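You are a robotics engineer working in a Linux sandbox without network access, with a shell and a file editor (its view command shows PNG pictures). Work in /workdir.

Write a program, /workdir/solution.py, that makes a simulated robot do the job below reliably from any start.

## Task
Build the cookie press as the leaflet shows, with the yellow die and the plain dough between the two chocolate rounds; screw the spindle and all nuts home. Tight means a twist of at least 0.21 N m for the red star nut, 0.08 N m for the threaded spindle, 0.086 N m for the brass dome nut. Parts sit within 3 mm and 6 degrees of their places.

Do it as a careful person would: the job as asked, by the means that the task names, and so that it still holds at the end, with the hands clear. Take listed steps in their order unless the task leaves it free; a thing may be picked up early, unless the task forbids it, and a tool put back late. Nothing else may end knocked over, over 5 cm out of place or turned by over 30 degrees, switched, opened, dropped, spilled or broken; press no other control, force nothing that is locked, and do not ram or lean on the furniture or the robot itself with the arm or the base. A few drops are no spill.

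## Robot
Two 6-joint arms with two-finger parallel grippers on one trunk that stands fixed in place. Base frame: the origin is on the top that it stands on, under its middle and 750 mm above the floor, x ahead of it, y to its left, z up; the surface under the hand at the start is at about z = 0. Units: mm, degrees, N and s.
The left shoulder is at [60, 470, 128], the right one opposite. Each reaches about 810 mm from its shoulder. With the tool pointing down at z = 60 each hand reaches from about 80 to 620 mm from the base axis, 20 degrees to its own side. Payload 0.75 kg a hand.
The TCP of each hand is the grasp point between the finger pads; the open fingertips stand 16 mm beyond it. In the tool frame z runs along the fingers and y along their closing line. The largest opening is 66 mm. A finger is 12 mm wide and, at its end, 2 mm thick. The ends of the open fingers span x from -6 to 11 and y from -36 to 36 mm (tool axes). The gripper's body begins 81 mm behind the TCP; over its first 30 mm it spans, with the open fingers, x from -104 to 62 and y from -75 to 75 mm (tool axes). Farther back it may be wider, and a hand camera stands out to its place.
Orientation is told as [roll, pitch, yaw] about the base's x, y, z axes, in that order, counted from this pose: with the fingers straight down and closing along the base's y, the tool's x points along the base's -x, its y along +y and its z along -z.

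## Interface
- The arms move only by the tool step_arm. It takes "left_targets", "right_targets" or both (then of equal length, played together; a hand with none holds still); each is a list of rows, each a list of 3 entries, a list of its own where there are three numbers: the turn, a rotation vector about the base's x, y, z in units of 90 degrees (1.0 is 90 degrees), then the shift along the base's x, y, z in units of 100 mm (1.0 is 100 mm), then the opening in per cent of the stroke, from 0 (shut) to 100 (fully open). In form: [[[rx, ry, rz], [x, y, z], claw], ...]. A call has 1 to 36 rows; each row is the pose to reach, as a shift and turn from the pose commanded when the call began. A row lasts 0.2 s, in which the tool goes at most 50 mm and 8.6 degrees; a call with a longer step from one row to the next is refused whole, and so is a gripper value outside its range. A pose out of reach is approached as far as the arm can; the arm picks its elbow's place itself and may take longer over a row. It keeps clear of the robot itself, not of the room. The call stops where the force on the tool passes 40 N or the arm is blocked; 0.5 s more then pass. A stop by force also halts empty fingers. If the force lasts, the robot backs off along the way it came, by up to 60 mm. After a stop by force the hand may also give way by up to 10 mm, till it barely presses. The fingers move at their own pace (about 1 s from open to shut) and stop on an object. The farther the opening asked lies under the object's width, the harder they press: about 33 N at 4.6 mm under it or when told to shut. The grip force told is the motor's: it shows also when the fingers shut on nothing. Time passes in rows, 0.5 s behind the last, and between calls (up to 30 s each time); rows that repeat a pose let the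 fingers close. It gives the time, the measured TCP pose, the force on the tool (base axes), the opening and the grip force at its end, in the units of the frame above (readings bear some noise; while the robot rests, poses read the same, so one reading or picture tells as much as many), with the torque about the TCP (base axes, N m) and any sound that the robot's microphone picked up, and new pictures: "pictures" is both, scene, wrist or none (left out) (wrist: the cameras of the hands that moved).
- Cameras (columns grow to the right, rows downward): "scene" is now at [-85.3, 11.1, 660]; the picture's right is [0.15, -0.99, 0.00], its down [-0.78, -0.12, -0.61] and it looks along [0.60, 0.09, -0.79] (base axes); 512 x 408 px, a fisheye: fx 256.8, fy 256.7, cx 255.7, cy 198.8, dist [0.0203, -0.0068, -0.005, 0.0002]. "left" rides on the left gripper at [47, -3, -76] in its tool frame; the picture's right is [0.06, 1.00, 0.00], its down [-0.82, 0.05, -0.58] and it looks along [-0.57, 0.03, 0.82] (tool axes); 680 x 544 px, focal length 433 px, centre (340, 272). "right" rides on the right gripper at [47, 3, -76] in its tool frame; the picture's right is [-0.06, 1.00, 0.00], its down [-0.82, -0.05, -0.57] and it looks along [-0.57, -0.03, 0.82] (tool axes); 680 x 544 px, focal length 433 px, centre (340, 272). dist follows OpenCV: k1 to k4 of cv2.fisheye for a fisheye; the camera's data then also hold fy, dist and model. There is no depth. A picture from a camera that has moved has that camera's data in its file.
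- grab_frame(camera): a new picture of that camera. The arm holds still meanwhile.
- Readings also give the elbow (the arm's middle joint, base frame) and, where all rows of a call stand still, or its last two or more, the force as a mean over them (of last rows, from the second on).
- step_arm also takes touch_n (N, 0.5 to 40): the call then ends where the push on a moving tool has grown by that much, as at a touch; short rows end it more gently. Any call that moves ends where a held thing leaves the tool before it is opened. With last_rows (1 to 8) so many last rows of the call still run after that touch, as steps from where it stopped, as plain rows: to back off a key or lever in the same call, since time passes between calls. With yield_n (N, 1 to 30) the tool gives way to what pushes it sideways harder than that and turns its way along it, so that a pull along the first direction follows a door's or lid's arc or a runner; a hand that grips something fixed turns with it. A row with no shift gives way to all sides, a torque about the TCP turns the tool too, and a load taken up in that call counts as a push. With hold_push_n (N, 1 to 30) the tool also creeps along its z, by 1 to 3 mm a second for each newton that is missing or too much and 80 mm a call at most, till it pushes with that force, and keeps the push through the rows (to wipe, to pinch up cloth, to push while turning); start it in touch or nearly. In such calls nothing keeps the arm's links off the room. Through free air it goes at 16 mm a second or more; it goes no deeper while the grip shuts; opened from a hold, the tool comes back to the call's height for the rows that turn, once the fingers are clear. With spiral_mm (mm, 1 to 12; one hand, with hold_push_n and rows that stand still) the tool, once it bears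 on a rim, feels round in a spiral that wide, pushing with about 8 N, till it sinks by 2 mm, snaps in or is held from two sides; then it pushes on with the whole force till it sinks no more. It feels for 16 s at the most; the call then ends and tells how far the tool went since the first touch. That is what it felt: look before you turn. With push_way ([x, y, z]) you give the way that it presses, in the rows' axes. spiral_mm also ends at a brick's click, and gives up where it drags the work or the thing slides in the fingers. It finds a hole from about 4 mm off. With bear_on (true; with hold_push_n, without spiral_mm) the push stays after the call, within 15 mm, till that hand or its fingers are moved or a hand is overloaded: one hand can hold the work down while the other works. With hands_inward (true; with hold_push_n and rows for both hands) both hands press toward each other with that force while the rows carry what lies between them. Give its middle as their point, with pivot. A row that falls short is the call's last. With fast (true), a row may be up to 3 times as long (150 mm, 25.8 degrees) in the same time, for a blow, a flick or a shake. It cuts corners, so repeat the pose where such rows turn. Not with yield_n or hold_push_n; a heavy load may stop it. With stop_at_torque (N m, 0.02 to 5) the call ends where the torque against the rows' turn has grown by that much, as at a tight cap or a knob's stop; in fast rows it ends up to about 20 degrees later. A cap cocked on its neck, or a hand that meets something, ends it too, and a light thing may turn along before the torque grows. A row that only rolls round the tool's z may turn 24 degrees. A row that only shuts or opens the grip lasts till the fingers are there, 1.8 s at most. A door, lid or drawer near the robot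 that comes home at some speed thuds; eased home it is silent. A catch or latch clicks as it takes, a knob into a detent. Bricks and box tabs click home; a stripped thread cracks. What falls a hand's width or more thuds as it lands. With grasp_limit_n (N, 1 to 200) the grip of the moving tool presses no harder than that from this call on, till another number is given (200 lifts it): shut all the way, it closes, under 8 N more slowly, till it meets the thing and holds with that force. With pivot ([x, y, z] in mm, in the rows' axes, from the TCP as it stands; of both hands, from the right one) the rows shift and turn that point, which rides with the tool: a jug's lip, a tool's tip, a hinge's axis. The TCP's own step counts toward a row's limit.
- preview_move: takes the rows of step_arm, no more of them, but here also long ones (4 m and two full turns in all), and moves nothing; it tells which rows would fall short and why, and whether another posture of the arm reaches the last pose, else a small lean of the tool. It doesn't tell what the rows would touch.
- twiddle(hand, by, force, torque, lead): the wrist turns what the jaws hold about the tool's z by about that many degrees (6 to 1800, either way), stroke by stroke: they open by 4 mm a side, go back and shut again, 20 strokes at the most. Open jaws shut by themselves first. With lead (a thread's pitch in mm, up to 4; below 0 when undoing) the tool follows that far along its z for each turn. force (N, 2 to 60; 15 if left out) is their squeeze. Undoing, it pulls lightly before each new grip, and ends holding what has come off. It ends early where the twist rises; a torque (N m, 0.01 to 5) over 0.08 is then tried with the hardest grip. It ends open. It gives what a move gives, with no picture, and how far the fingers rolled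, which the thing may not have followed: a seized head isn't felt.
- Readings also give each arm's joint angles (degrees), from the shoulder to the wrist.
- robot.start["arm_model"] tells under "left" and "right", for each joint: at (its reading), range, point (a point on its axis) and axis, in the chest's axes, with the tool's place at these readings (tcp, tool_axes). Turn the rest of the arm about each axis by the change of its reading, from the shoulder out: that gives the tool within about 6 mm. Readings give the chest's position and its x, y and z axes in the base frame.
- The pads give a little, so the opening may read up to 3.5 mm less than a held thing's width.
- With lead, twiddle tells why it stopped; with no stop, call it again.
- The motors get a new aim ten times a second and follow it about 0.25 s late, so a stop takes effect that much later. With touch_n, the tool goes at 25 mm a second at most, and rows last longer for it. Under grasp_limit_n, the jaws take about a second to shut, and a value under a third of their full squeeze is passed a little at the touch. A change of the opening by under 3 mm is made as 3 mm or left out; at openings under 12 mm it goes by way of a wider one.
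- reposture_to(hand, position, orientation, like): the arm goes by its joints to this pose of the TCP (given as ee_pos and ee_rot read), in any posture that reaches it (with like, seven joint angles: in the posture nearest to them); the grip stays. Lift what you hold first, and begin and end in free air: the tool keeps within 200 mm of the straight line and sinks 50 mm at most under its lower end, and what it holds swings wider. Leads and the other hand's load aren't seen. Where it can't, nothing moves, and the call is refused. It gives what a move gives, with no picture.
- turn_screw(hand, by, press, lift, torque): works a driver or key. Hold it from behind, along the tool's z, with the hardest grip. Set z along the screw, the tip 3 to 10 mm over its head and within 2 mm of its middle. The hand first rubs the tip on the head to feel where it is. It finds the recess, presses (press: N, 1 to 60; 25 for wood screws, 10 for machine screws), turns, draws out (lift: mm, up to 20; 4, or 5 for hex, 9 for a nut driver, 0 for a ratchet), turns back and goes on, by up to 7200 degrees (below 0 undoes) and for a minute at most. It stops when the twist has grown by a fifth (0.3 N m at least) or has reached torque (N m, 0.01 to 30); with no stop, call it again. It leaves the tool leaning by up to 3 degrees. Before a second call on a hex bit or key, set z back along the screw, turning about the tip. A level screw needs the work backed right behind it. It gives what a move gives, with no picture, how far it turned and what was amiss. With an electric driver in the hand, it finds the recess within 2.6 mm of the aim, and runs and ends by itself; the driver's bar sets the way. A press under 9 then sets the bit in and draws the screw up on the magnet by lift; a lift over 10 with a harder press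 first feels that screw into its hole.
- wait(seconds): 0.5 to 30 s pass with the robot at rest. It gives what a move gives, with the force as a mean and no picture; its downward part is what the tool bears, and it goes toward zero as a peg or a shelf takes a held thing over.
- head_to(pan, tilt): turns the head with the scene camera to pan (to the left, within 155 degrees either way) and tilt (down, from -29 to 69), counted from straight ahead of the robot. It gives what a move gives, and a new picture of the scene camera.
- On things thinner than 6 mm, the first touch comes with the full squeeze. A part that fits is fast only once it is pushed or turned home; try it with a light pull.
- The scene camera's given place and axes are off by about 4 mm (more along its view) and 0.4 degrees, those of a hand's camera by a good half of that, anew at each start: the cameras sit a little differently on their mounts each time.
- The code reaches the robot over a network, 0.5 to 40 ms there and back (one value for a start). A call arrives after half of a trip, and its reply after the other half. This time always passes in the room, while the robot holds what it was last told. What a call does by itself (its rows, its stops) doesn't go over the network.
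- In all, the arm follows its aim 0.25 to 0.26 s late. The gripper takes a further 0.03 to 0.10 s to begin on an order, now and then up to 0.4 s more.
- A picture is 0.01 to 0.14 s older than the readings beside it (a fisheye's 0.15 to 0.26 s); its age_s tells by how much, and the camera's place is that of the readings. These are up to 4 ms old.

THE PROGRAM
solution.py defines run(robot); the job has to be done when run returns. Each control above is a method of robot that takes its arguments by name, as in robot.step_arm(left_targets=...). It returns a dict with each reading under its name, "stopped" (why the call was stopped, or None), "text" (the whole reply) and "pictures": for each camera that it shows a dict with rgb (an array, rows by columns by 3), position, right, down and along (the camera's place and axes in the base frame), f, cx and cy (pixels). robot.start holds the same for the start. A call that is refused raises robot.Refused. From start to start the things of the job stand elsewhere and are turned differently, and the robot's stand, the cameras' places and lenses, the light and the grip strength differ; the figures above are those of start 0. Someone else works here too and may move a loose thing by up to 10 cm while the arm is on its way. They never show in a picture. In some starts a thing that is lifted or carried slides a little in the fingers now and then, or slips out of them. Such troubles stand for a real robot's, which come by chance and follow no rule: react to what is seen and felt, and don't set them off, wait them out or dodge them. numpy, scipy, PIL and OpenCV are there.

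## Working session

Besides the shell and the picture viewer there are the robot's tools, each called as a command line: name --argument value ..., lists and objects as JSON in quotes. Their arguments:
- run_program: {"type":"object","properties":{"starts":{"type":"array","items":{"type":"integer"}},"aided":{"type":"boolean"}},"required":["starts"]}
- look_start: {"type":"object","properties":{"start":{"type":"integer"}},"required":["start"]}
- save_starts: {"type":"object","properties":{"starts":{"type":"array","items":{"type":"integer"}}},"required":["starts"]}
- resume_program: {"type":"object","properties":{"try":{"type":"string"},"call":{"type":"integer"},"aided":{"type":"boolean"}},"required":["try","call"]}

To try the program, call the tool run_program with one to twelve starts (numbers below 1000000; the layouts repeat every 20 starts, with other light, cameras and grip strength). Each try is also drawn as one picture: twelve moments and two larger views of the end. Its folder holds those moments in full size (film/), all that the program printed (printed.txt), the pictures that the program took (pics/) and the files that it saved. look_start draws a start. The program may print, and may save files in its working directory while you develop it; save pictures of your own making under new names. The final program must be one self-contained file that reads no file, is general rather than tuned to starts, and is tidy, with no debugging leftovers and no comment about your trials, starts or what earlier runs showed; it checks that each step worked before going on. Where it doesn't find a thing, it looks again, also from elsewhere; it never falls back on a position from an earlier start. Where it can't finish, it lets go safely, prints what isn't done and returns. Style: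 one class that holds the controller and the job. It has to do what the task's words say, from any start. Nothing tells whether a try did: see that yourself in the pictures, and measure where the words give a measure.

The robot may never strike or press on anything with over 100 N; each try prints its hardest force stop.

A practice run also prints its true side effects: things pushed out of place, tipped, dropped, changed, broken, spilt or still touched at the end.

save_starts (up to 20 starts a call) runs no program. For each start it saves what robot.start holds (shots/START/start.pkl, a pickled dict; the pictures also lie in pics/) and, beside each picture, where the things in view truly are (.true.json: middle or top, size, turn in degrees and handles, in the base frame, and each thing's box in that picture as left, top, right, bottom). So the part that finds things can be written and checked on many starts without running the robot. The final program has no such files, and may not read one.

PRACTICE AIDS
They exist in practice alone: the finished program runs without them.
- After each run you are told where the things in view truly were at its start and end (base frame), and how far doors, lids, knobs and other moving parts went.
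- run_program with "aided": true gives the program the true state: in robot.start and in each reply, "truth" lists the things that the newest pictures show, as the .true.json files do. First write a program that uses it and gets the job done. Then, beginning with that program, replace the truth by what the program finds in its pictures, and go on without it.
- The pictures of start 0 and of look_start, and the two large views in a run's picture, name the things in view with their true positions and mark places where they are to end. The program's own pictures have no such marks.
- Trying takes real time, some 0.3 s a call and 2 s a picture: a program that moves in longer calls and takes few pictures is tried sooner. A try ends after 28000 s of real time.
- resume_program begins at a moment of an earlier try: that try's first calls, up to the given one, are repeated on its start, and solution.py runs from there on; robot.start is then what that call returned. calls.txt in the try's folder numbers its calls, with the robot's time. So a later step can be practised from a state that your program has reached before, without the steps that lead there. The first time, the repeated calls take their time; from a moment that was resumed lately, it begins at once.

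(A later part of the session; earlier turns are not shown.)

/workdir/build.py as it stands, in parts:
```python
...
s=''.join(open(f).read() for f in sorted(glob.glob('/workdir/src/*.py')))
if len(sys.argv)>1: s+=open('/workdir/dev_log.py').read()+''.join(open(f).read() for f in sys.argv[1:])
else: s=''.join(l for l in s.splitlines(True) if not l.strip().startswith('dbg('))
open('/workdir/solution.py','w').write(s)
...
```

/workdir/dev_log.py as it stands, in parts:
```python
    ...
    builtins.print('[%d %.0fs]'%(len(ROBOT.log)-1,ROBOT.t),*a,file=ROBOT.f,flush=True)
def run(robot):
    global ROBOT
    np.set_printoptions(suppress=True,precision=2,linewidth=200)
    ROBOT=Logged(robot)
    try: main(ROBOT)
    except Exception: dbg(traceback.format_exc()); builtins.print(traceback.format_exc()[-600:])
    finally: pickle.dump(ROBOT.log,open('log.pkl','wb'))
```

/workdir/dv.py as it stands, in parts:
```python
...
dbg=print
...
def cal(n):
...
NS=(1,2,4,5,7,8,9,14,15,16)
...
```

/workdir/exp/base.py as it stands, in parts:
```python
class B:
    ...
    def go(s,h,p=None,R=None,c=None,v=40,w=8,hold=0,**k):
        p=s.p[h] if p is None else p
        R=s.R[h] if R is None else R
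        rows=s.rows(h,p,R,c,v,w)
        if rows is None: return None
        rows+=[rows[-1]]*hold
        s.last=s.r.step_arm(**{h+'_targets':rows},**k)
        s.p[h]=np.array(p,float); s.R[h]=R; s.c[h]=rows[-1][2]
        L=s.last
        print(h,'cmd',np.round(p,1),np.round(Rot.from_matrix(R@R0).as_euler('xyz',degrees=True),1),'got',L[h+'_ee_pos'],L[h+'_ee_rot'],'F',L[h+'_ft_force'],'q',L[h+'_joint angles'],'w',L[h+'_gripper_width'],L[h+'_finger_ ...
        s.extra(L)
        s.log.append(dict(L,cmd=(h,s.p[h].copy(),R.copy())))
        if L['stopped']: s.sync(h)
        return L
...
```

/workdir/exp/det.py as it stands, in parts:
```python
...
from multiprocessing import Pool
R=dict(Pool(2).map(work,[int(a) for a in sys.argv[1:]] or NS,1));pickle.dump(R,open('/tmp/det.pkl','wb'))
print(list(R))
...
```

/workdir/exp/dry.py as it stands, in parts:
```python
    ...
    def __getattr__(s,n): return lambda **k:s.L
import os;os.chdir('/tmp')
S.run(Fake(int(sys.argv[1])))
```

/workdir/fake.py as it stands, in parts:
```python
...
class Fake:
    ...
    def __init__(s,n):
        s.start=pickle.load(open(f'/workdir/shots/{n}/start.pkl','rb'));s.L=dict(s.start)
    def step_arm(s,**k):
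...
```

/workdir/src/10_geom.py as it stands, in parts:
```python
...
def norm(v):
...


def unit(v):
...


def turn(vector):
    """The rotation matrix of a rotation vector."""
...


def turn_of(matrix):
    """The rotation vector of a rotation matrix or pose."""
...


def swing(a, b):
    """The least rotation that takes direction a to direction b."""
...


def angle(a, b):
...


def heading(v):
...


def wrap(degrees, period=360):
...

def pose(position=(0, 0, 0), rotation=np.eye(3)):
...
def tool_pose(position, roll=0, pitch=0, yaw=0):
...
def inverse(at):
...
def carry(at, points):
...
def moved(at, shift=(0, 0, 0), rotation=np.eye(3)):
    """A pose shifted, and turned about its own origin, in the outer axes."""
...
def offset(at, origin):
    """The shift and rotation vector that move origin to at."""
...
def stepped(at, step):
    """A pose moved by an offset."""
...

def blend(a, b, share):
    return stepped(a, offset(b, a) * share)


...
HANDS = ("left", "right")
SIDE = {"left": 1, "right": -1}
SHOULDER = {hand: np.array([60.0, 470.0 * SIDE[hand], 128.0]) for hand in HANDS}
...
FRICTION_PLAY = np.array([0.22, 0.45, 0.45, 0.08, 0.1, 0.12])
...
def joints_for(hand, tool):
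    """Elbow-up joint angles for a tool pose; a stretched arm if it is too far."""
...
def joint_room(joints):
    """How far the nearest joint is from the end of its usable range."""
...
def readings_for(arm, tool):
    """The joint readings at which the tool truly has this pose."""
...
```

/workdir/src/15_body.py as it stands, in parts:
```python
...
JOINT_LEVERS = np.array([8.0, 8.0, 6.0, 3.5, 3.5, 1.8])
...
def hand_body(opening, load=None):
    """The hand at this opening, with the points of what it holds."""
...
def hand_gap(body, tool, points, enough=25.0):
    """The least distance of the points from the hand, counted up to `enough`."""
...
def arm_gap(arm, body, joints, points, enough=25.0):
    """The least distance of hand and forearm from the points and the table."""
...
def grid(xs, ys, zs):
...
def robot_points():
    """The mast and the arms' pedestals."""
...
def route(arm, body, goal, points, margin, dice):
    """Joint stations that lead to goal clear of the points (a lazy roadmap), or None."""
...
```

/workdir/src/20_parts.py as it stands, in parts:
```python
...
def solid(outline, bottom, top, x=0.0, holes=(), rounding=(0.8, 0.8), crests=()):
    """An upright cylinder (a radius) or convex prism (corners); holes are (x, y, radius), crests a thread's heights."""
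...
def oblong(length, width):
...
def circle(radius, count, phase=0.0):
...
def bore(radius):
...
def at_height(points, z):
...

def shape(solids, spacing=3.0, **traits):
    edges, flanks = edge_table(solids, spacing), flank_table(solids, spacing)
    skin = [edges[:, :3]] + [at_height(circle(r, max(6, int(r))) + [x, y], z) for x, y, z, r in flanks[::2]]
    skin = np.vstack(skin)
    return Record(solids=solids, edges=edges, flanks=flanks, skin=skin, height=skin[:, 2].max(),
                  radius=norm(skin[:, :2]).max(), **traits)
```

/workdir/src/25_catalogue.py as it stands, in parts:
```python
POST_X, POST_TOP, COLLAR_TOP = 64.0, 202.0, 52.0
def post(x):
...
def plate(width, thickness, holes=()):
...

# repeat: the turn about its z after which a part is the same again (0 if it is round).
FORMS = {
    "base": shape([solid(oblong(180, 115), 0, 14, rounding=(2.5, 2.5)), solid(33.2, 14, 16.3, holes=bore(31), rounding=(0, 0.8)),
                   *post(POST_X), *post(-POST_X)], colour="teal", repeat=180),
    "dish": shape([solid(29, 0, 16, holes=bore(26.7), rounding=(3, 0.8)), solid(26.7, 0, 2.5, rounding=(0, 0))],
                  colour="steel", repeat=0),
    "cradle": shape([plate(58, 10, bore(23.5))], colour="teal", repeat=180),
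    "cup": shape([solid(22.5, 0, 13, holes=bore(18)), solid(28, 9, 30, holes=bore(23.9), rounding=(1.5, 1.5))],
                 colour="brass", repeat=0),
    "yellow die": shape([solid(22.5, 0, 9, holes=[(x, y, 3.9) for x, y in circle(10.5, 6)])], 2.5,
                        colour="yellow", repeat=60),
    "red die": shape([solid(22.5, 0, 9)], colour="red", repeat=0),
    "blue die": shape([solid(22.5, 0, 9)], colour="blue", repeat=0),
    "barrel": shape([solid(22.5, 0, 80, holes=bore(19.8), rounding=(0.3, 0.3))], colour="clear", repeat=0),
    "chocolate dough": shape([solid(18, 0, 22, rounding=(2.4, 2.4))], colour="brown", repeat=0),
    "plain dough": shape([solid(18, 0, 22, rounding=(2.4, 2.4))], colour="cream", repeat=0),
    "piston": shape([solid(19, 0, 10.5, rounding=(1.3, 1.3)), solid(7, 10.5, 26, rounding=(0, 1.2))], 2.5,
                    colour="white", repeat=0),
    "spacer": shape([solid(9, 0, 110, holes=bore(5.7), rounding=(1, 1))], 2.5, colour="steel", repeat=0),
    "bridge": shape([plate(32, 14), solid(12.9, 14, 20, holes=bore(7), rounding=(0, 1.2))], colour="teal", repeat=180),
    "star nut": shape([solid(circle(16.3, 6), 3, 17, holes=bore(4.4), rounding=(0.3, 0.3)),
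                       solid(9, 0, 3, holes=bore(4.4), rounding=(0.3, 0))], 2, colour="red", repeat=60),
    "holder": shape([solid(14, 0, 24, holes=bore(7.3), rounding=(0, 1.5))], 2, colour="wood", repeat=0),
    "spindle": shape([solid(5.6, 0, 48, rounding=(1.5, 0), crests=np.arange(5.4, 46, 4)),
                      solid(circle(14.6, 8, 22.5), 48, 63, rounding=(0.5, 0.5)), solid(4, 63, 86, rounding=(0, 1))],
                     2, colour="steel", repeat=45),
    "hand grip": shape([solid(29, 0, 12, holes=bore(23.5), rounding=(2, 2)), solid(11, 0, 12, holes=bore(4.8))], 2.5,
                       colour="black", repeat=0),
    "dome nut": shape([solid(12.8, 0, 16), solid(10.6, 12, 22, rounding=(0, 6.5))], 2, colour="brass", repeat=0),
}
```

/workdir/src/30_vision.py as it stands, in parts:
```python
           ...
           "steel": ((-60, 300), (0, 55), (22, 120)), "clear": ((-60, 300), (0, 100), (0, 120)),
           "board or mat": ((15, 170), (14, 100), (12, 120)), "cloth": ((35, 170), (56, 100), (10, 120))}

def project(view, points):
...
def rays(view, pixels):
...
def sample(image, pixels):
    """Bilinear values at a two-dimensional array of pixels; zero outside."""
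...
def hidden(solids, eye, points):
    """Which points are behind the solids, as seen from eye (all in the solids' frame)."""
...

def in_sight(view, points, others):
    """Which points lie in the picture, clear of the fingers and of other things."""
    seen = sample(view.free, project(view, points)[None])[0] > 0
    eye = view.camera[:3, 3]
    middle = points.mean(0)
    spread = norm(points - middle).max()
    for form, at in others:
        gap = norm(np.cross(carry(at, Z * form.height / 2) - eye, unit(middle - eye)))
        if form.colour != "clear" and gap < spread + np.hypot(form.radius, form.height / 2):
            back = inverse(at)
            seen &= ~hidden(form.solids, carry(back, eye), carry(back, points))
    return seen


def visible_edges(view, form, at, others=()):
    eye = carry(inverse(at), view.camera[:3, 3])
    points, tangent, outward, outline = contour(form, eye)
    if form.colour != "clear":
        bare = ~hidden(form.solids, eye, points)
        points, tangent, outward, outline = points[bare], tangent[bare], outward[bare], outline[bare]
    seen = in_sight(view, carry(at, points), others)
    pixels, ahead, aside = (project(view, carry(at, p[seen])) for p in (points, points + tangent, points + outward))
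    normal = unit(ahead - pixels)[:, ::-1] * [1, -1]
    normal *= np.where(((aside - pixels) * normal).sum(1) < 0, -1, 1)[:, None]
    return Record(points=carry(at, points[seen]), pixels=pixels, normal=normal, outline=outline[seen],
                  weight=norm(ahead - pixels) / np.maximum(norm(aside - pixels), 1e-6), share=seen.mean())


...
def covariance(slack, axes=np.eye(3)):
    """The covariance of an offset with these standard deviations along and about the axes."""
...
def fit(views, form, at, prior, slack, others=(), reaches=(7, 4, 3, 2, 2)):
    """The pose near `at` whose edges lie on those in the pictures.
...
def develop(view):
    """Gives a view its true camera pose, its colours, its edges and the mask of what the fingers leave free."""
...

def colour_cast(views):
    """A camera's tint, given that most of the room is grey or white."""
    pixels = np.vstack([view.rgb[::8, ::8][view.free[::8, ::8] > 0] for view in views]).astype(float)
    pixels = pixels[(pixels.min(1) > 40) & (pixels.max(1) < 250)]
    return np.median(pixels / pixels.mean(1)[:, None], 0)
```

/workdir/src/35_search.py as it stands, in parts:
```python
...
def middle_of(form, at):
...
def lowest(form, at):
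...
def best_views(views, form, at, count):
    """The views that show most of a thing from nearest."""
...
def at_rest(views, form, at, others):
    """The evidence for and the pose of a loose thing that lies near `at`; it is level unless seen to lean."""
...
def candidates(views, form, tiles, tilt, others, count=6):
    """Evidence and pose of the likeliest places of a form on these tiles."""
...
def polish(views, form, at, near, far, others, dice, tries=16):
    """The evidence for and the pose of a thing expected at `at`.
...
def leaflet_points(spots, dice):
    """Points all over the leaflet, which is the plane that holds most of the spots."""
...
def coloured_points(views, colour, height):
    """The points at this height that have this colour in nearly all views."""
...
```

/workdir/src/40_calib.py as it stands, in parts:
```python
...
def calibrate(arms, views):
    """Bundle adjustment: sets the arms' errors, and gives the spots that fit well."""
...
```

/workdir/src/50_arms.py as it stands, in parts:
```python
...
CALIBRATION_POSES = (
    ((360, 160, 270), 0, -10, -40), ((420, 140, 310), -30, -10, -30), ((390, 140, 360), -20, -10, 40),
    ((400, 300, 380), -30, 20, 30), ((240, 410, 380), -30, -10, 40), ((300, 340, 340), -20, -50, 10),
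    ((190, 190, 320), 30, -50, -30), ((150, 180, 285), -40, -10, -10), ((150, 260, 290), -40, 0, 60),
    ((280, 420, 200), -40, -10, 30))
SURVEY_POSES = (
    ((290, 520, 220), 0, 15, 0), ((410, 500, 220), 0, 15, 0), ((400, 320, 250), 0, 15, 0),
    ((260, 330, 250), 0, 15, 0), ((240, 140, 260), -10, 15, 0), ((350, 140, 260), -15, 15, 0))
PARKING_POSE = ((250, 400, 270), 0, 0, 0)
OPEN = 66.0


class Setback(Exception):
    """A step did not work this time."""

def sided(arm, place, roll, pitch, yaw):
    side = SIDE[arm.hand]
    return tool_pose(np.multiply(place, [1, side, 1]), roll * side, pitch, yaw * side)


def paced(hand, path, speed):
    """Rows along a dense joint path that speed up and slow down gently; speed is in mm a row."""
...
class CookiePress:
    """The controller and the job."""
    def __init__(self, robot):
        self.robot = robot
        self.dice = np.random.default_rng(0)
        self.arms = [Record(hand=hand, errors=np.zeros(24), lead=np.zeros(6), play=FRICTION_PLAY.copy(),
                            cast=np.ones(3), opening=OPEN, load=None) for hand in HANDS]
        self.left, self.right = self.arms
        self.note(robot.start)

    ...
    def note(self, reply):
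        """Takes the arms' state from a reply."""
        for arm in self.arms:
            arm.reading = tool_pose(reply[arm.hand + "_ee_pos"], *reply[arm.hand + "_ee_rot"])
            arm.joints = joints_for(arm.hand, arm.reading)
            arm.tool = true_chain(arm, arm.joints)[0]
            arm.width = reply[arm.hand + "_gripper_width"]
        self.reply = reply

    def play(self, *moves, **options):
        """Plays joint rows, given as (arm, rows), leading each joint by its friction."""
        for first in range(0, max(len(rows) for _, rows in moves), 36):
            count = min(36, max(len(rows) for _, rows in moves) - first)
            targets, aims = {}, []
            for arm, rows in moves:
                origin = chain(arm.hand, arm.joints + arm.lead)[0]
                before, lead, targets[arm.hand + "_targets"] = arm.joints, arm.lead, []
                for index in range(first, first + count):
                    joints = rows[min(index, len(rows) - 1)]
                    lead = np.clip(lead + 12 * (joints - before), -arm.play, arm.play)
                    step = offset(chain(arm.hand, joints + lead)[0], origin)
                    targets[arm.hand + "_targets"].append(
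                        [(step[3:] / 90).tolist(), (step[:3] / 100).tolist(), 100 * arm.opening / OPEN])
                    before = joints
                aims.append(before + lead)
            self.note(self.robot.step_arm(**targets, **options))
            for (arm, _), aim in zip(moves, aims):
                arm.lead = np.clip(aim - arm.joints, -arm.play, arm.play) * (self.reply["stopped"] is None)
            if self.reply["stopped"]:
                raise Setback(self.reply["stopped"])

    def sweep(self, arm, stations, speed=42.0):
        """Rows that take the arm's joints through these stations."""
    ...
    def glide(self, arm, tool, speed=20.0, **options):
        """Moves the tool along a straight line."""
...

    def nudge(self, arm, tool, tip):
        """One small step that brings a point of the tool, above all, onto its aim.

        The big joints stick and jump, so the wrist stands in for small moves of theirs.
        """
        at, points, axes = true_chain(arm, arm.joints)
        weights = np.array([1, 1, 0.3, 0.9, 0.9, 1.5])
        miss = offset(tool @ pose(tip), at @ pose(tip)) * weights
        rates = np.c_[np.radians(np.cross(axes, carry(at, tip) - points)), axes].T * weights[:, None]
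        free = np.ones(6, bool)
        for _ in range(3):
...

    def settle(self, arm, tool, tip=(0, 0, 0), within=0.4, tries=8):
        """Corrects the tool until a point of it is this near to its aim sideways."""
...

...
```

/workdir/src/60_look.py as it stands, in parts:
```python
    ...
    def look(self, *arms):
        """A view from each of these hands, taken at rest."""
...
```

View /workdir/v/a.png

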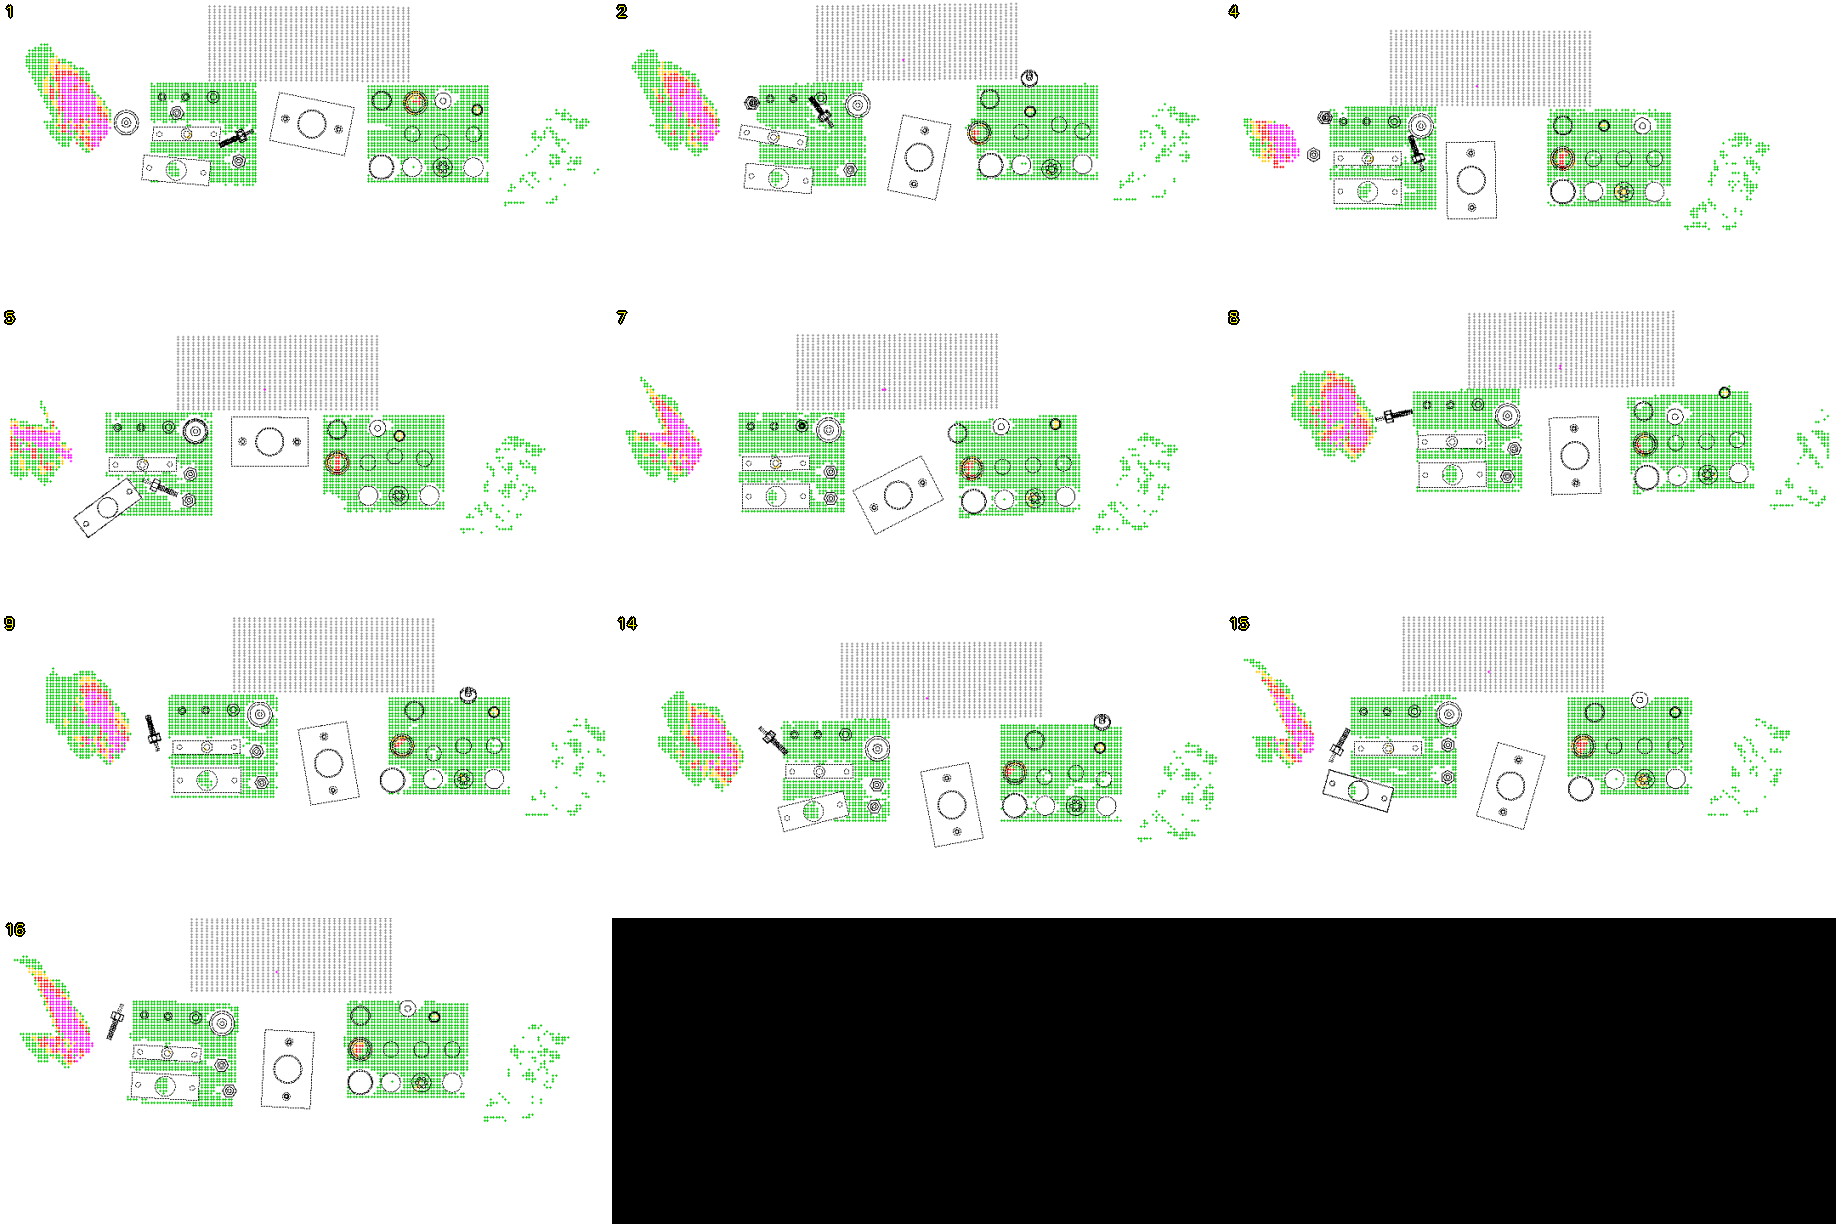

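```bash
cd /workdir && python - <<'E'
p='src/20_parts.py';s=open(p).read()
s=s.replace('''def shape(solids, spacing=3.0, **traits):
''','''def shape(colour, solids, spacing=3.0, repeat=0, clarity=0.85, tilts=(0, 25, 90, 180)):
    """A kind of thing.

    repeat is the turn about its z after which it is the same again (0 if it is round), clarity
    the evidence that good pictures give of it, and tilts are those at which it can come to lie.
    """
''').replace("radius=norm(skin[:, :2]).max(), **traits)","radius=norm(skin[:, :2]).max(), colour=colour, repeat=repeat, clarity=clarity, tilts=tilts)")
open(p,'w').write(s)
p='src/25_catalogue.py';s=open(p).read()
s=s[:s.index("# repeat: the")]+'''FORMS = {
    "base": shape("teal", [solid(oblong(180, 115), 0, 14, rounding=(2.5, 2.5)), *post(POST_X), *post(-POST_X),
                           solid(33.2, 14, 16.3, holes=bore(31), rounding=(0, 0.8))], repeat=180, tilts=[0]),
    "cradle": shape("teal", [plate(58, 10, bore(23.5))], repeat=180, tilts=[0]),
    "bridge": shape("teal", [plate(32, 14), solid(12.9, 14, 20, holes=bore(7), rounding=(0, 1.2))],
                    repeat=180, tilts=[0]),
    "cup": shape("brass", [solid(22.5, 0, 13, holes=bore(18)), solid(28, 9, 30, holes=bore(23.9), rounding=(1.5, 1.5))]),
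    "hand grip": shape("black", [solid(29, 0, 12, holes=bore(23.5), rounding=(2, 2)), solid(11, 0, 12, holes=bore(4.8))],
                       2.5, clarity=0.75),
    "yellow die": shape("yellow", [solid(22.5, 0, 9)]),
    "red die": shape("red", [solid(22.5, 0, 9)]),
    "blue die": shape("blue", [solid(22.5, 0, 9)]),
    "dish": shape("steel", [solid(29, 0, 16, holes=bore(26.7), rounding=(3, 0.8)), solid(26.7, 0, 2.5, rounding=(0, 0))]),
    "chocolate dough": shape("brown", [solid(18, 0, 22, rounding=(2.4, 2.4))]),
    "plain dough": shape("cream", [solid(18, 0, 22, rounding=(2.4, 2.4))]),
    "star nut": shape("red", [solid(circle(16.3, 6), 3, 17, holes=bore(4.4), rounding=(0.3, 0.3)),
                              solid(9, 0, 3, holes=bore(4.4), rounding=(0.3, 0))], 2, repeat=60),
    "piston": shape("white", [solid(19, 0, 10.5, rounding=(1.3, 1.3)), solid(7, 10.5, 26, rounding=(0, 1.2))], 2.5),
    "dome nut": shape("brass", [solid(12.8, 0, 16), solid(10.6, 12, 22, rounding=(0, 6.5))], 2, clarity=0.8),
    "spacer": shape("steel", [solid(9, 0, 110, holes=bore(5.7), rounding=(1, 1))], 2.5, clarity=0.8, tilts=[0, 90]),
    "barrel": shape("clear", [solid(22.5, 0, 80, holes=bore(19.8), rounding=(0.3, 0.3))], clarity=0.72, tilts=[0, 90]),
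    "holder": shape("wood", [solid(14, 0, 24, holes=bore(7.3), rounding=(0, 1.5))], 2, clarity=0.72, tilts=[0]),
    "spindle": shape("steel", [solid(5.6, 0, 48, rounding=(1.5, 0), crests=np.arange(5.4, 46, 4)),
                               solid(circle(14.6, 8, 22.5), 48, 63, rounding=(0.5, 0.5)),
                               solid(4, 63, 86, rounding=(0, 1))], 2, repeat=45, clarity=0.5, tilts=[90, 0]),
}


def grasp(width, floor, force=200, step=15, shifts=(0,), lift=50):
    """How a part is held: its width there, the fingertips' height on it and the squeeze.

    step is the turn between the ways to hold it, shifts are the places along
    its x, and lift is how far it is first drawn straight up.
    """
    return Record(width=width, floor=floor, force=force, step=step, shifts=shifts, lift=lift)


GRASPS = {
    "base": grasp(18, 32), "dish": grasp(58, 5), "cradle": grasp(58, 1.8, step=180, shifts=(0, 8, 16)),
    "yellow die": grasp(45, 3.5), "cup": grasp(56, 15), "barrel": grasp(45, 55, force=15),
    "chocolate dough": grasp(36, 8, force=4), "plain dough": grasp(36, 8, force=4), "piston": grasp(14, 13),
    "spacer": grasp(18, 88, lift=70), "bridge": grasp(32, 2.5, step=180), "star nut": grasp(28, 5, step=60),
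    "spindle": grasp(27, 49, step=45), "hand grip": grasp(58, 2), "dome nut": grasp(25.6, 3)}


def seating(part, onto, height, entry, x=0.0, fall=0.0, thread=None):
    """A part's place on another.

    It enters `entry` above that place and is let go `fall` above it, where the
    hand can go no deeper.  thread is a screw's pitch and the twist to give it.
    """
    return Record(part=part, onto=onto, place=pose((x, 0, height)), entry=entry, fall=fall, thread=thread)


LEAFLET = (
    seating("dish", "base", 14, 2.5), seating("cradle", "base", COLLAR_TOP, 150, fall=32),
    seating("yellow die", "cup", 13, 17, fall=14.5), seating("cup", "cradle", 1, 9), seating("barrel", "cup", 22, 8),
    seating("chocolate dough 1", "barrel", 0, 80, fall=74), seating("plain dough", "barrel", 22, 58, fall=52),
    seating("chocolate dough 2", "barrel", 44, 36, fall=30), seating("piston", "barrel", 66, 14, fall=2),
    seating("spacer 1", "base", 62, 140, POST_X), seating("spacer 2", "base", 62, 140, -POST_X),
    seating("bridge", "base", 172, 30),
    seating("star nut 1", "base", 186, 16, POST_X, thread=(2, 0.3)),
    seating("star nut 2", "base", 186, 16, -POST_X, thread=(2, 0.3)),
    seating("spindle", "bridge", -5, 25, thread=(4, 0.12)), seating("hand grip", "spindle", 63, 23),
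    seating("dome nut", "spindle", 75, 11, thread=(2, 0.12)))
STAND = seating("spindle", "holder", 0, 24)


def grip_pose(hold, x, pitch, pad=3.0):
    """The tool's pose in the frame of the part that it grips; pad is the part's place across the fingers."""
    lean = np.radians(abs(pitch))
    depth = 3 + 8 * np.sin(lean) ** 2
    height = hold.floor + depth * np.cos(lean) + 6 * np.sin(lean)
    return tool_pose((x, 0, height), pitch=pitch) @ pose((-pad, 0, depth - 16))


'''
open(p,'w').write(s)

p='src/30_vision.py';s=open(p).read()
a=s.index("def in_sight");b=s.index("def visible_edges")
s=s[:a]+'''def uncovered(eye, points, others):
    """Which points no other thing hides from eye."""
    seen = np.ones(len(points), bool)
    middle = points.mean(0)
    spread = norm(points - middle).max()
    for form, at in others:
        gap = norm(np.cross(middle_of(form, at) - eye, unit(middle - eye)))
        if form.colour != "clear" and gap < spread + np.hypot(form.radius, form.height / 2):
            back = inverse(at)
            seen &= ~hidden(form.solids, carry(back, eye), carry(back, points))
    return seen


def in_sight(view, points, others):
    """Which points lie in the picture, clear of the fingers and of other things."""
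    return (sample(view.free, project(view, points)[None])[0] > 0) & uncovered(view.camera[:3, 3], points, others)


'''+s[b:]
open(p,'w').write(s)

p='src/10_geom.py';s=open(p).read()
s=s.replace('''def blend(''','''def backed(tool, distance):
    return tool @ pose(-Z * distance)


def spun(at, degrees):
    """A pose turned about its own z."""
    return at @ pose(rotation=turn(Z * degrees))


def blend(''')
open(p,'w').write(s)

p='src/50_arms.py';s=open(p).read()
a=s.index("SURVEY_POSES");b=s.index("PARKING_POSE =")
s=s[:a]+'''SURVEY_POSES = (
    ((270, 530, 230), 0, 15, 0), ((420, 500, 230), 0, 10, 0), ((410, 340, 250), 0, 10, 0),
    ((330, 330, 250), 0, 15, 0), ((220, 330, 260), 0, 15, 0), ((140, 160, 260), -15, 15, 0),
    ((250, 140, 260), -10, 15, 0), ((350, 140, 260), -15, 15, 0))
'''+s[b:]
s=s.replace("OPEN = 66.0\n","""OPEN = 66.0
EYE, GAZE = np.array([47.0, 0, -76]), unit(np.array([-0.42, 0, 0.91]))
WORK_SPOT = np.array([150.0, 60, 0])
""")
s=s.replace('''lead=np.zeros(6), play=FRICTION_PLAY.copy(),
                            cast=np.ones(3), opening=OPEN, load=None) for hand in HANDS]
        self.left, self.right = self.arms
''','''cast=np.ones(3), lead=np.zeros(6), strain=np.zeros(6),
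                            opening=OPEN, load=None, parked=True) for hand in HANDS]
        self.things = {}
        self.fixtures = robot_points()
''')
s=s.replace('''_gripper_width"]
''','''_gripper_width"]
            if arm.load:
                self.put(arm.load, arm.tool @ arm.hold)
''')
s=s.replace("-arm.play, arm.play","-FRICTION_PLAY, FRICTION_PLAY")
s=s.replace('''                arm.lead = np.clip(aim - arm.joints, -FRICTION_PLAY, FRICTION_PLAY) * (self.reply["stopped"] is None)
''','''                lag = (aim - arm.joints) * (self.reply["stopped"] is None)
                arm.lead = np.clip(lag, -FRICTION_PLAY, FRICTION_PLAY)
                arm.strain = arm.strain + lag - arm.lead
''')
s=s.replace("def nudge(self, arm, tool, tip):","def nudge(self, arm, tool, tip, advance=(0, 0, 0)):")
s=s.replace("onto its aim.\n","toward its aim, and then on by advance.\n")
s=s.replace("miss = offset(tool @ pose(tip), at @ pose(tip)) * weights","miss = (0.75 * offset(tool @ pose(tip), at @ pose(tip)) + np.r_[advance, 0, 0, 0]) * weights")
s=s[:s.index("    def settle")]+'''    def settle(self, arm, tool, tip=(0, 0, 0), within=0.6):
        """Corrects the tool until a point of it is this near to its aim sideways."""
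        for _ in range(10):
            miss = offset(tool @ pose(tip), arm.tool @ pose(tip))
            dbg("  settle", miss)
            if norm(miss[:2]) < within and abs(miss[2]) < 0.4 + within and norm(miss[3:]) < 0.2 + within:
                return
            self.nudge(arm, tool, tip)

    def feel(self, arm, tool, tip, stride, way=-Z):
        """Steps along a way toward a pose until something holds the tool up; tells how far is left."""
        def left():
            return (carry(tool, tip) - carry(arm.tool, tip)) @ way

        pressed = 0.0
        while pressed < 2.5 and left() > 0.5:
            before = left()
            step = np.clip(before, 1.5, stride)
            arm.strain *= pressed > 0
            self.nudge(arm, moved(tool, -way * before), tip, way * step)
            pressed = max(0.0, pressed + 0.9 * step - (before - left()) - 0.3)
            dbg("  feel", offset(tool @ pose(tip), arm.tool @ pose(tip)), round(pressed, 1), self.reply[arm.hand + "_ft_force"])
        return left()

    def relax(self, arm):
        """Takes back what the arm was told beyond where it got to."""
        arm.lead, arm.strain = arm.lead + arm.strain, np.zeros(6)
        self.play((arm, [arm.joints]))

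    def set_fingers(self, arm, opening, **options):
        arm.opening = min(opening, OPEN)
        self.play((arm, [arm.joints] * 2), **options)

    def move_both(self, station):
        self.play(*[(arm, self.sweep(arm, [joints_for(arm.hand, sided(arm, *station))])) for arm in self.arms])

    def obstacles(self, arm, spared=None):
        """Points on all that this arm has to keep clear of."""
        other = self.arms[arm is self.arms[0]]
        spared = [thing.name for root in (spared, arm.load) if root for thing in self.family(root)]
        parked = carry(sided(other, *PARKING_POSE), hand_body(OPEN).corners)
        return np.vstack([self.fixtures, parked] + [carry(thing.at, thing.form.skin[::2])
                                                    for thing in self.things.values() if thing.name not in spared])

    def travel(self, arm, tool):
        """Takes the tool to a pose round all obstacles, with the other arm out of the way."""
        other = self.arms[arm is self.arms[0]]
        if not other.parked:
            self.park(other)
        arm.parked = False
        load = carry(arm.hold, arm.load.form.skin) if arm.load else None
        body, points = hand_body(max(arm.width, arm.opening), load), self.obstacles(arm)
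        goal = readings_for(arm, tool)
        if joint_room(goal) < -6:
            raise Setback("out of reach")
        for margin in (18, 10, 5):
            stations = route(arm, body, goal, points, margin, self.dice)
            if stations is not None:
                dbg("travel", arm.hand, margin, len(stations), goal.round())
                return self.play((arm, self.sweep(arm, stations, 6 + 2 * margin)))
        raise Setback("no free way for the arm")

    def park(self, arm):
        self.travel(arm, sided(arm, *PARKING_POSE))
        arm.parked = True

'''
open(p,'w').write(s)
s=open('build.py').read().replace("startswith('dbg(')","startswith('dbg')");open('build.py','w').write(s)
E
cat >> src/60_look.py <<'E'
    def look_at(self, point, earlier=(), subject=None, distances=(150, 210, 280)):
        """A view of a point from a free stance, and from another side than the earlier views."""
        ring, others, body, options = point + at_height(circle(14, 8), 0), self.others(subject), hand_body(OPEN), []
        for arm in self.arms:
            points = self.obstacles(arm)
            for distance, pitch, yaw in product(distances, (10, -10, -30), range(-90, 91, 22)):
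                tool = tool_pose(point, 0, pitch, heading(point - SHOULDER[arm.hand]) + yaw) @ pose(-EYE - distance * GAZE)
                joints, eye = readings_for(arm, tool), carry(tool, EYE)
                if joint_room(joints) > 0 and tool[2, 3] > 90 and arm_gap(arm, body, joints, points) > 18:
                    novelty = min([35] + [angle(eye - point, view.camera[:3, 3] - point) for view in earlier]) / 35
                    cost = distance / 400 + norm((joints - arm.joints) * JOINT_LEVERS) / 1200 + 0.3 * arm.parked
                    options.append((cost - novelty - 2 * uncovered(eye, ring, others).mean(), arm, tool))
        _, arm, tool = cheapest(options, "no stance to look from")
        self.travel(arm, tool)
        arm.opening = OPEN
        return self.look(arm)

    # ---- knowing where things are

    def others(self, thing):
        return [(other.form, other.at) for other in self.things.values() if other is not thing]

    def family(self, thing):
        """A thing and all that is fitted on it."""
        return [thing] + [member for other in self.things.values() if other.parent == thing.name
                          for member in self.family(other)]

    def put(self, thing, at):
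        for member in self.family(thing)[1:]:
            member.at = at @ inverse(thing.at) @ member.at
        thing.at = pose(at[:3, 3], turn(turn_of(at)))

    def survey(self):
        """Calibrates the arms, and finds the fixtures and all things."""
        self.play(*[(arm, self.sweep(arm, [arm.joints + [0, -7, 0, 0, 7, 0]])) for arm in self.arms])
        views = []
        for station in CALIBRATION_POSES + SURVEY_POSES:
            self.move_both(station)
            views += self.look(*self.arms)
        spots = calibrate(self.arms, views)
        for arm in self.arms:
            arm.cast = colour_cast([view for view in views[:2 * len(CALIBRATION_POSES)] if view.arm is arm])
        for view in views:
            develop(view)
        self.move_both(PARKING_POSE)
        self.leaflet = leaflet_points(spots, self.dice)
        self.fixtures = np.vstack([self.fixtures, self.leaflet])
        missing = []
        for kind, form in FORMS.items():
            for name in [step.part for step in LEAFLET if step.part.startswith(kind)] or [kind]:
                thing = Record(name=name, form=form, grasp=GRASPS.get(kind), at=pose(-Z * 1e3), parent=None)
                self.things[name] = thing
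                if not self.search(thing, views, self.tiles()):
                    missing.append(thing)
        self.level(views)
        for colour, height in (("board or mat", 10), ("cloth", 30), ("cloth", 50)):
            points = coloured_points(views, colour, height)
            for thing in self.things.values():
                if thing.form.colour != "teal" and lowest(thing.form, thing.at) < height - 5:
                    points = points[norm((points - middle_of(thing.form, thing.at))[:, :2]) > thing.form.radius + height / 4]
            self.fixtures = np.vstack([self.fixtures, points])
        for thing in missing:
            self.hunt(thing)

    def level(self, views):
        """Tilts and shifts the arms' frame so that the upright things stand on their supports."""
        things = [thing for thing in self.things.values() if angle(thing.at[:3, 2], Z) < 1 and thing.at[2, 3] > -5]
        places = np.array([fit(best_views(views, thing.form, thing.at, 5), thing.form, thing.at, thing.at,
                               [3, 3, 3, 0.05, 0.05, 3], self.others(thing))[:3, 3] for thing in things])
        heights, use = wrap(places[:, 2], 10), np.ones(len(places), bool)
        for tolerance in (2, 1, 1):
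            plane = np.linalg.lstsq(at_height(places[use, :2], 1), heights[use], rcond=None)[0]
            use = np.abs(at_height(places[:, :2], 1) @ plane - heights) < tolerance
        dbg("level", plane * [57, 57, 1], heights - at_height(places[:, :2], 1) @ plane)
        change = pose(-Z * plane[2], swing(np.r_[-plane[:2], 1], Z))
        for arm in self.arms:
            shoulder = pose(SHOULDER[arm.hand])
            arm.errors[18:] = offset(change @ stepped(shoulder, arm.errors[18:]), shoulder)
        for view in views:
            view.camera = change @ view.camera
        for thing in self.things.values():
            if thing.at[2, 3] > -5:
                self.put(thing, at_rest(views, thing.form, change @ thing.at, self.others(thing))[1])
        self.note(self.reply)

    def tiles(self, middle=(0, 0, 0), radius=np.inf):
        """Places on the table to search, round a middle and in front of the leaflet."""
        tiles = grid(range(30, 600, TILE), range(-500, 680, TILE), [0])
        foot = self.leaflet[self.leaflet[:, 2] == 0]
        front = np.interp(tiles[:, 1], foot[:, 1], foot[:, 0], np.inf, np.inf)
        return tiles[(norm((tiles - middle)[:, :2]) < radius) & (tiles[:, 0] < front + 10)]

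    def search(self, thing, views, tiles):
        """Finds a loose thing in these views, however it lies; tells whether it did."""
        form, hits = thing.form, [(0, None)]
        for tilt in form.tilts:
            hits += [(score, at) for score, at in candidates(views, form, tiles, tilt, self.others(thing))
                     if norm(self.leaflet - middle_of(form, at)).min() > 16]
            score, at = max(hits, key=lambda hit: hit[0])
            if score > 0.92 * form.clarity:
                break
        dbg("search", thing.name, round(score, 2), at is not None and (middle_of(form, at), angle(at[:3, 2], Z).round()))
        if score > 0.7 * form.clarity:
            self.put(thing, at)
        return score > 0.7 * form.clarity

    def hunt(self, thing):
        """Looks for a loose thing, from where it was last known outward."""
        last = middle_of(thing.form, thing.at) * [1, 1, 0]
        places = sorted(grid((130, 280, 430), range(-400, 600, 160), [0]), key=lambda place: norm(place - last))
        for place in [last] * (thing.at[2, 3] > -5) + places:
            views = []
            for _ in range(3):
                views += self.look_at(place + Z * 20, views, thing, (260, 330))
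                if len(views) > 1 and self.search(thing, views, self.tiles(place, 170)):
                    return
        raise Setback(f"the {thing.name} is nowhere to be seen")

    def track(self, thing, views, near, far):
        """Brings a thing's pose up to date from these views; tells whether they show it."""
        score, at = polish(views, thing.form, thing.at, near, far, self.others(thing), self.dice)
        dbg_fit(self, thing, views, score, at)
        if score > 0.6 * thing.form.clarity:
            self.put(thing, at)
        return score > 0.6 * thing.form.clarity

    def track_upright(self, thing, views):
        return self.track(thing, views, [1.5, 1.5, 0.3, 0.15, 0.15, 1], [5, 5, 0.3, 0.15, 0.15, 4])

    def measure_load(self, arm, views):
        """Sees how the held part sits in the fingers."""
        near, far = (covariance(slack, arm.tool) for slack in ([1, 0.5, 0.7, 0.7, 1.5, 1], [4, 0.7, 4, 1, 7, 2]))
        if not self.track(arm.load, views, near, far) and arm.width < arm.load.grasp.width - 5:
            raise Setback(f"the {arm.load.name} has left the fingers")
        arm.hold = inverse(arm.tool) @ arm.load.at

E
cat > src/70_handle.py <<'E'
    # ---- planning

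    def stance(self, arm, tools, checks, points):
        """The cost and pose of the best of these tool poses; checks are (body, rise, way back)."""
        best = np.inf, None
        for tool in tools:
            if joint_room(readings_for(arm, tool)) < 0:
                continue
            stations = [readings_for(arm, backed(moved(tool, Z * rise), back)) for _, rise, back in checks]
            room = min(map(joint_room, stations))
            cost = 3 / (room + 3) + abs(stations[0][5]) / 600 + abs(stations[0][3]) / 400 if room > 0 else np.inf
            for (body, _, _), joints in zip(checks, stations):
                if cost < best[0]:
                    gap = arm_gap(arm, body, joints, points, 14)
                    cost += 1 / (gap + 0.5) if gap > 0.4 else np.inf
            if cost < best[0]:
                best = cost, tool
        return best

    def plan(self, thing, seats, step):
        """The best arm and tool poses for taking a thing to one of these seats, or None."""
        hold, options = thing.grasp, []
        pitches = [0] if step.thread else sorted(range(-90, 91, 10), key=abs)
        for arm in self.arms:
            points = self.obstacles(arm, thing)
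            for pitch, x in product(pitches, hold.shifts):
                cost = (pitch / 45) ** 2 + abs(pitch) / 100 + x / 100
                if options and cost + 0.8 > cheapest(options)[0]:
                    continue
                grip = grip_pose(hold, x, pitch, 0 if step.thread else 3)
                wide, loose = hand_body(min(hold.width + 14, OPEN)), hand_body(hold.width + 8)
                loaded = hand_body(hold.width, carry(inverse(grip), thing.form.skin))
                taking, pick = self.stance(arm, [at @ grip for at in ways_round(thing.at, hold.step)],
                                           [(wide, 0, 0), (wide, 0, 20), (wide, 0, 45), (loaded, 25, 0),
                                            (loaded, hold.lift, 0)], points)
                if pick is None:
                    continue
                rises = np.linspace(step.fall, step.entry + 10, 3)
                setting, place = self.stance(arm, [at @ grip for seat in seats for at in ways_round(seat, fit_step(thing))],
                                             [(loose, rise, 0) for rise in rises] + [(loose, step.fall, 35),
                                             (loaded, step.entry + 20, 0)], points)
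                if place is not None:
                    options.append((cost + taking + setting, Record(arm=arm, pick=pick, place=place, grip=grip)))
                    dbg("  option", arm.hand, pitch, x, round(taking, 2), round(setting, 2), readings_for(arm, pick).round(), readings_for(arm, place).round())
        return cheapest(options)[1] if options else None

    # ---- handling

    def grip(self, arm, thing, tool):
        """Goes to a thing, looks at it once more and shuts the fingers on it."""
        hold, grip = thing.grasp, inverse(thing.at) @ tool
        arm.opening = min(hold.width + 14, OPEN)
        self.travel(arm, backed(tool, 45))
        lean = 0.1 if angle(thing.at[:3, 2], Z) < 1.5 else 2
        if not self.track(thing, self.look(arm), [1.5, 1.5, 0.4, lean, lean, 2], [5, 5, 0.4, lean, lean, 6]):
            raise Setback(f"the {thing.name} is no longer there")
        tool, tip = thing.at @ grip, Z * 13
        self.glide(arm, backed(tool, 24))
        if self.feel(arm, tool, tip, 8, tool[:3, 2]) > 2:
            raise Setback(f"something is in the way to the {thing.name}")
        self.settle(arm, tool, tip, 0.7)
        self.set_fingers(arm, 0, grasp_limit_n=hold.force)
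        dbg("gripped", thing.name, arm.width, self.reply[arm.hand + "_finger_force"])
        if not -4.5 < arm.width - hold.width < 2.5:
            raise Setback(f"the grip on the {thing.name} failed")
        arm.strain = np.zeros(6)
        arm.load, arm.hold = thing, inverse(arm.tool) @ thing.at
        arm.hold[1, 3] -= carry(arm.hold @ grip, tip)[1]

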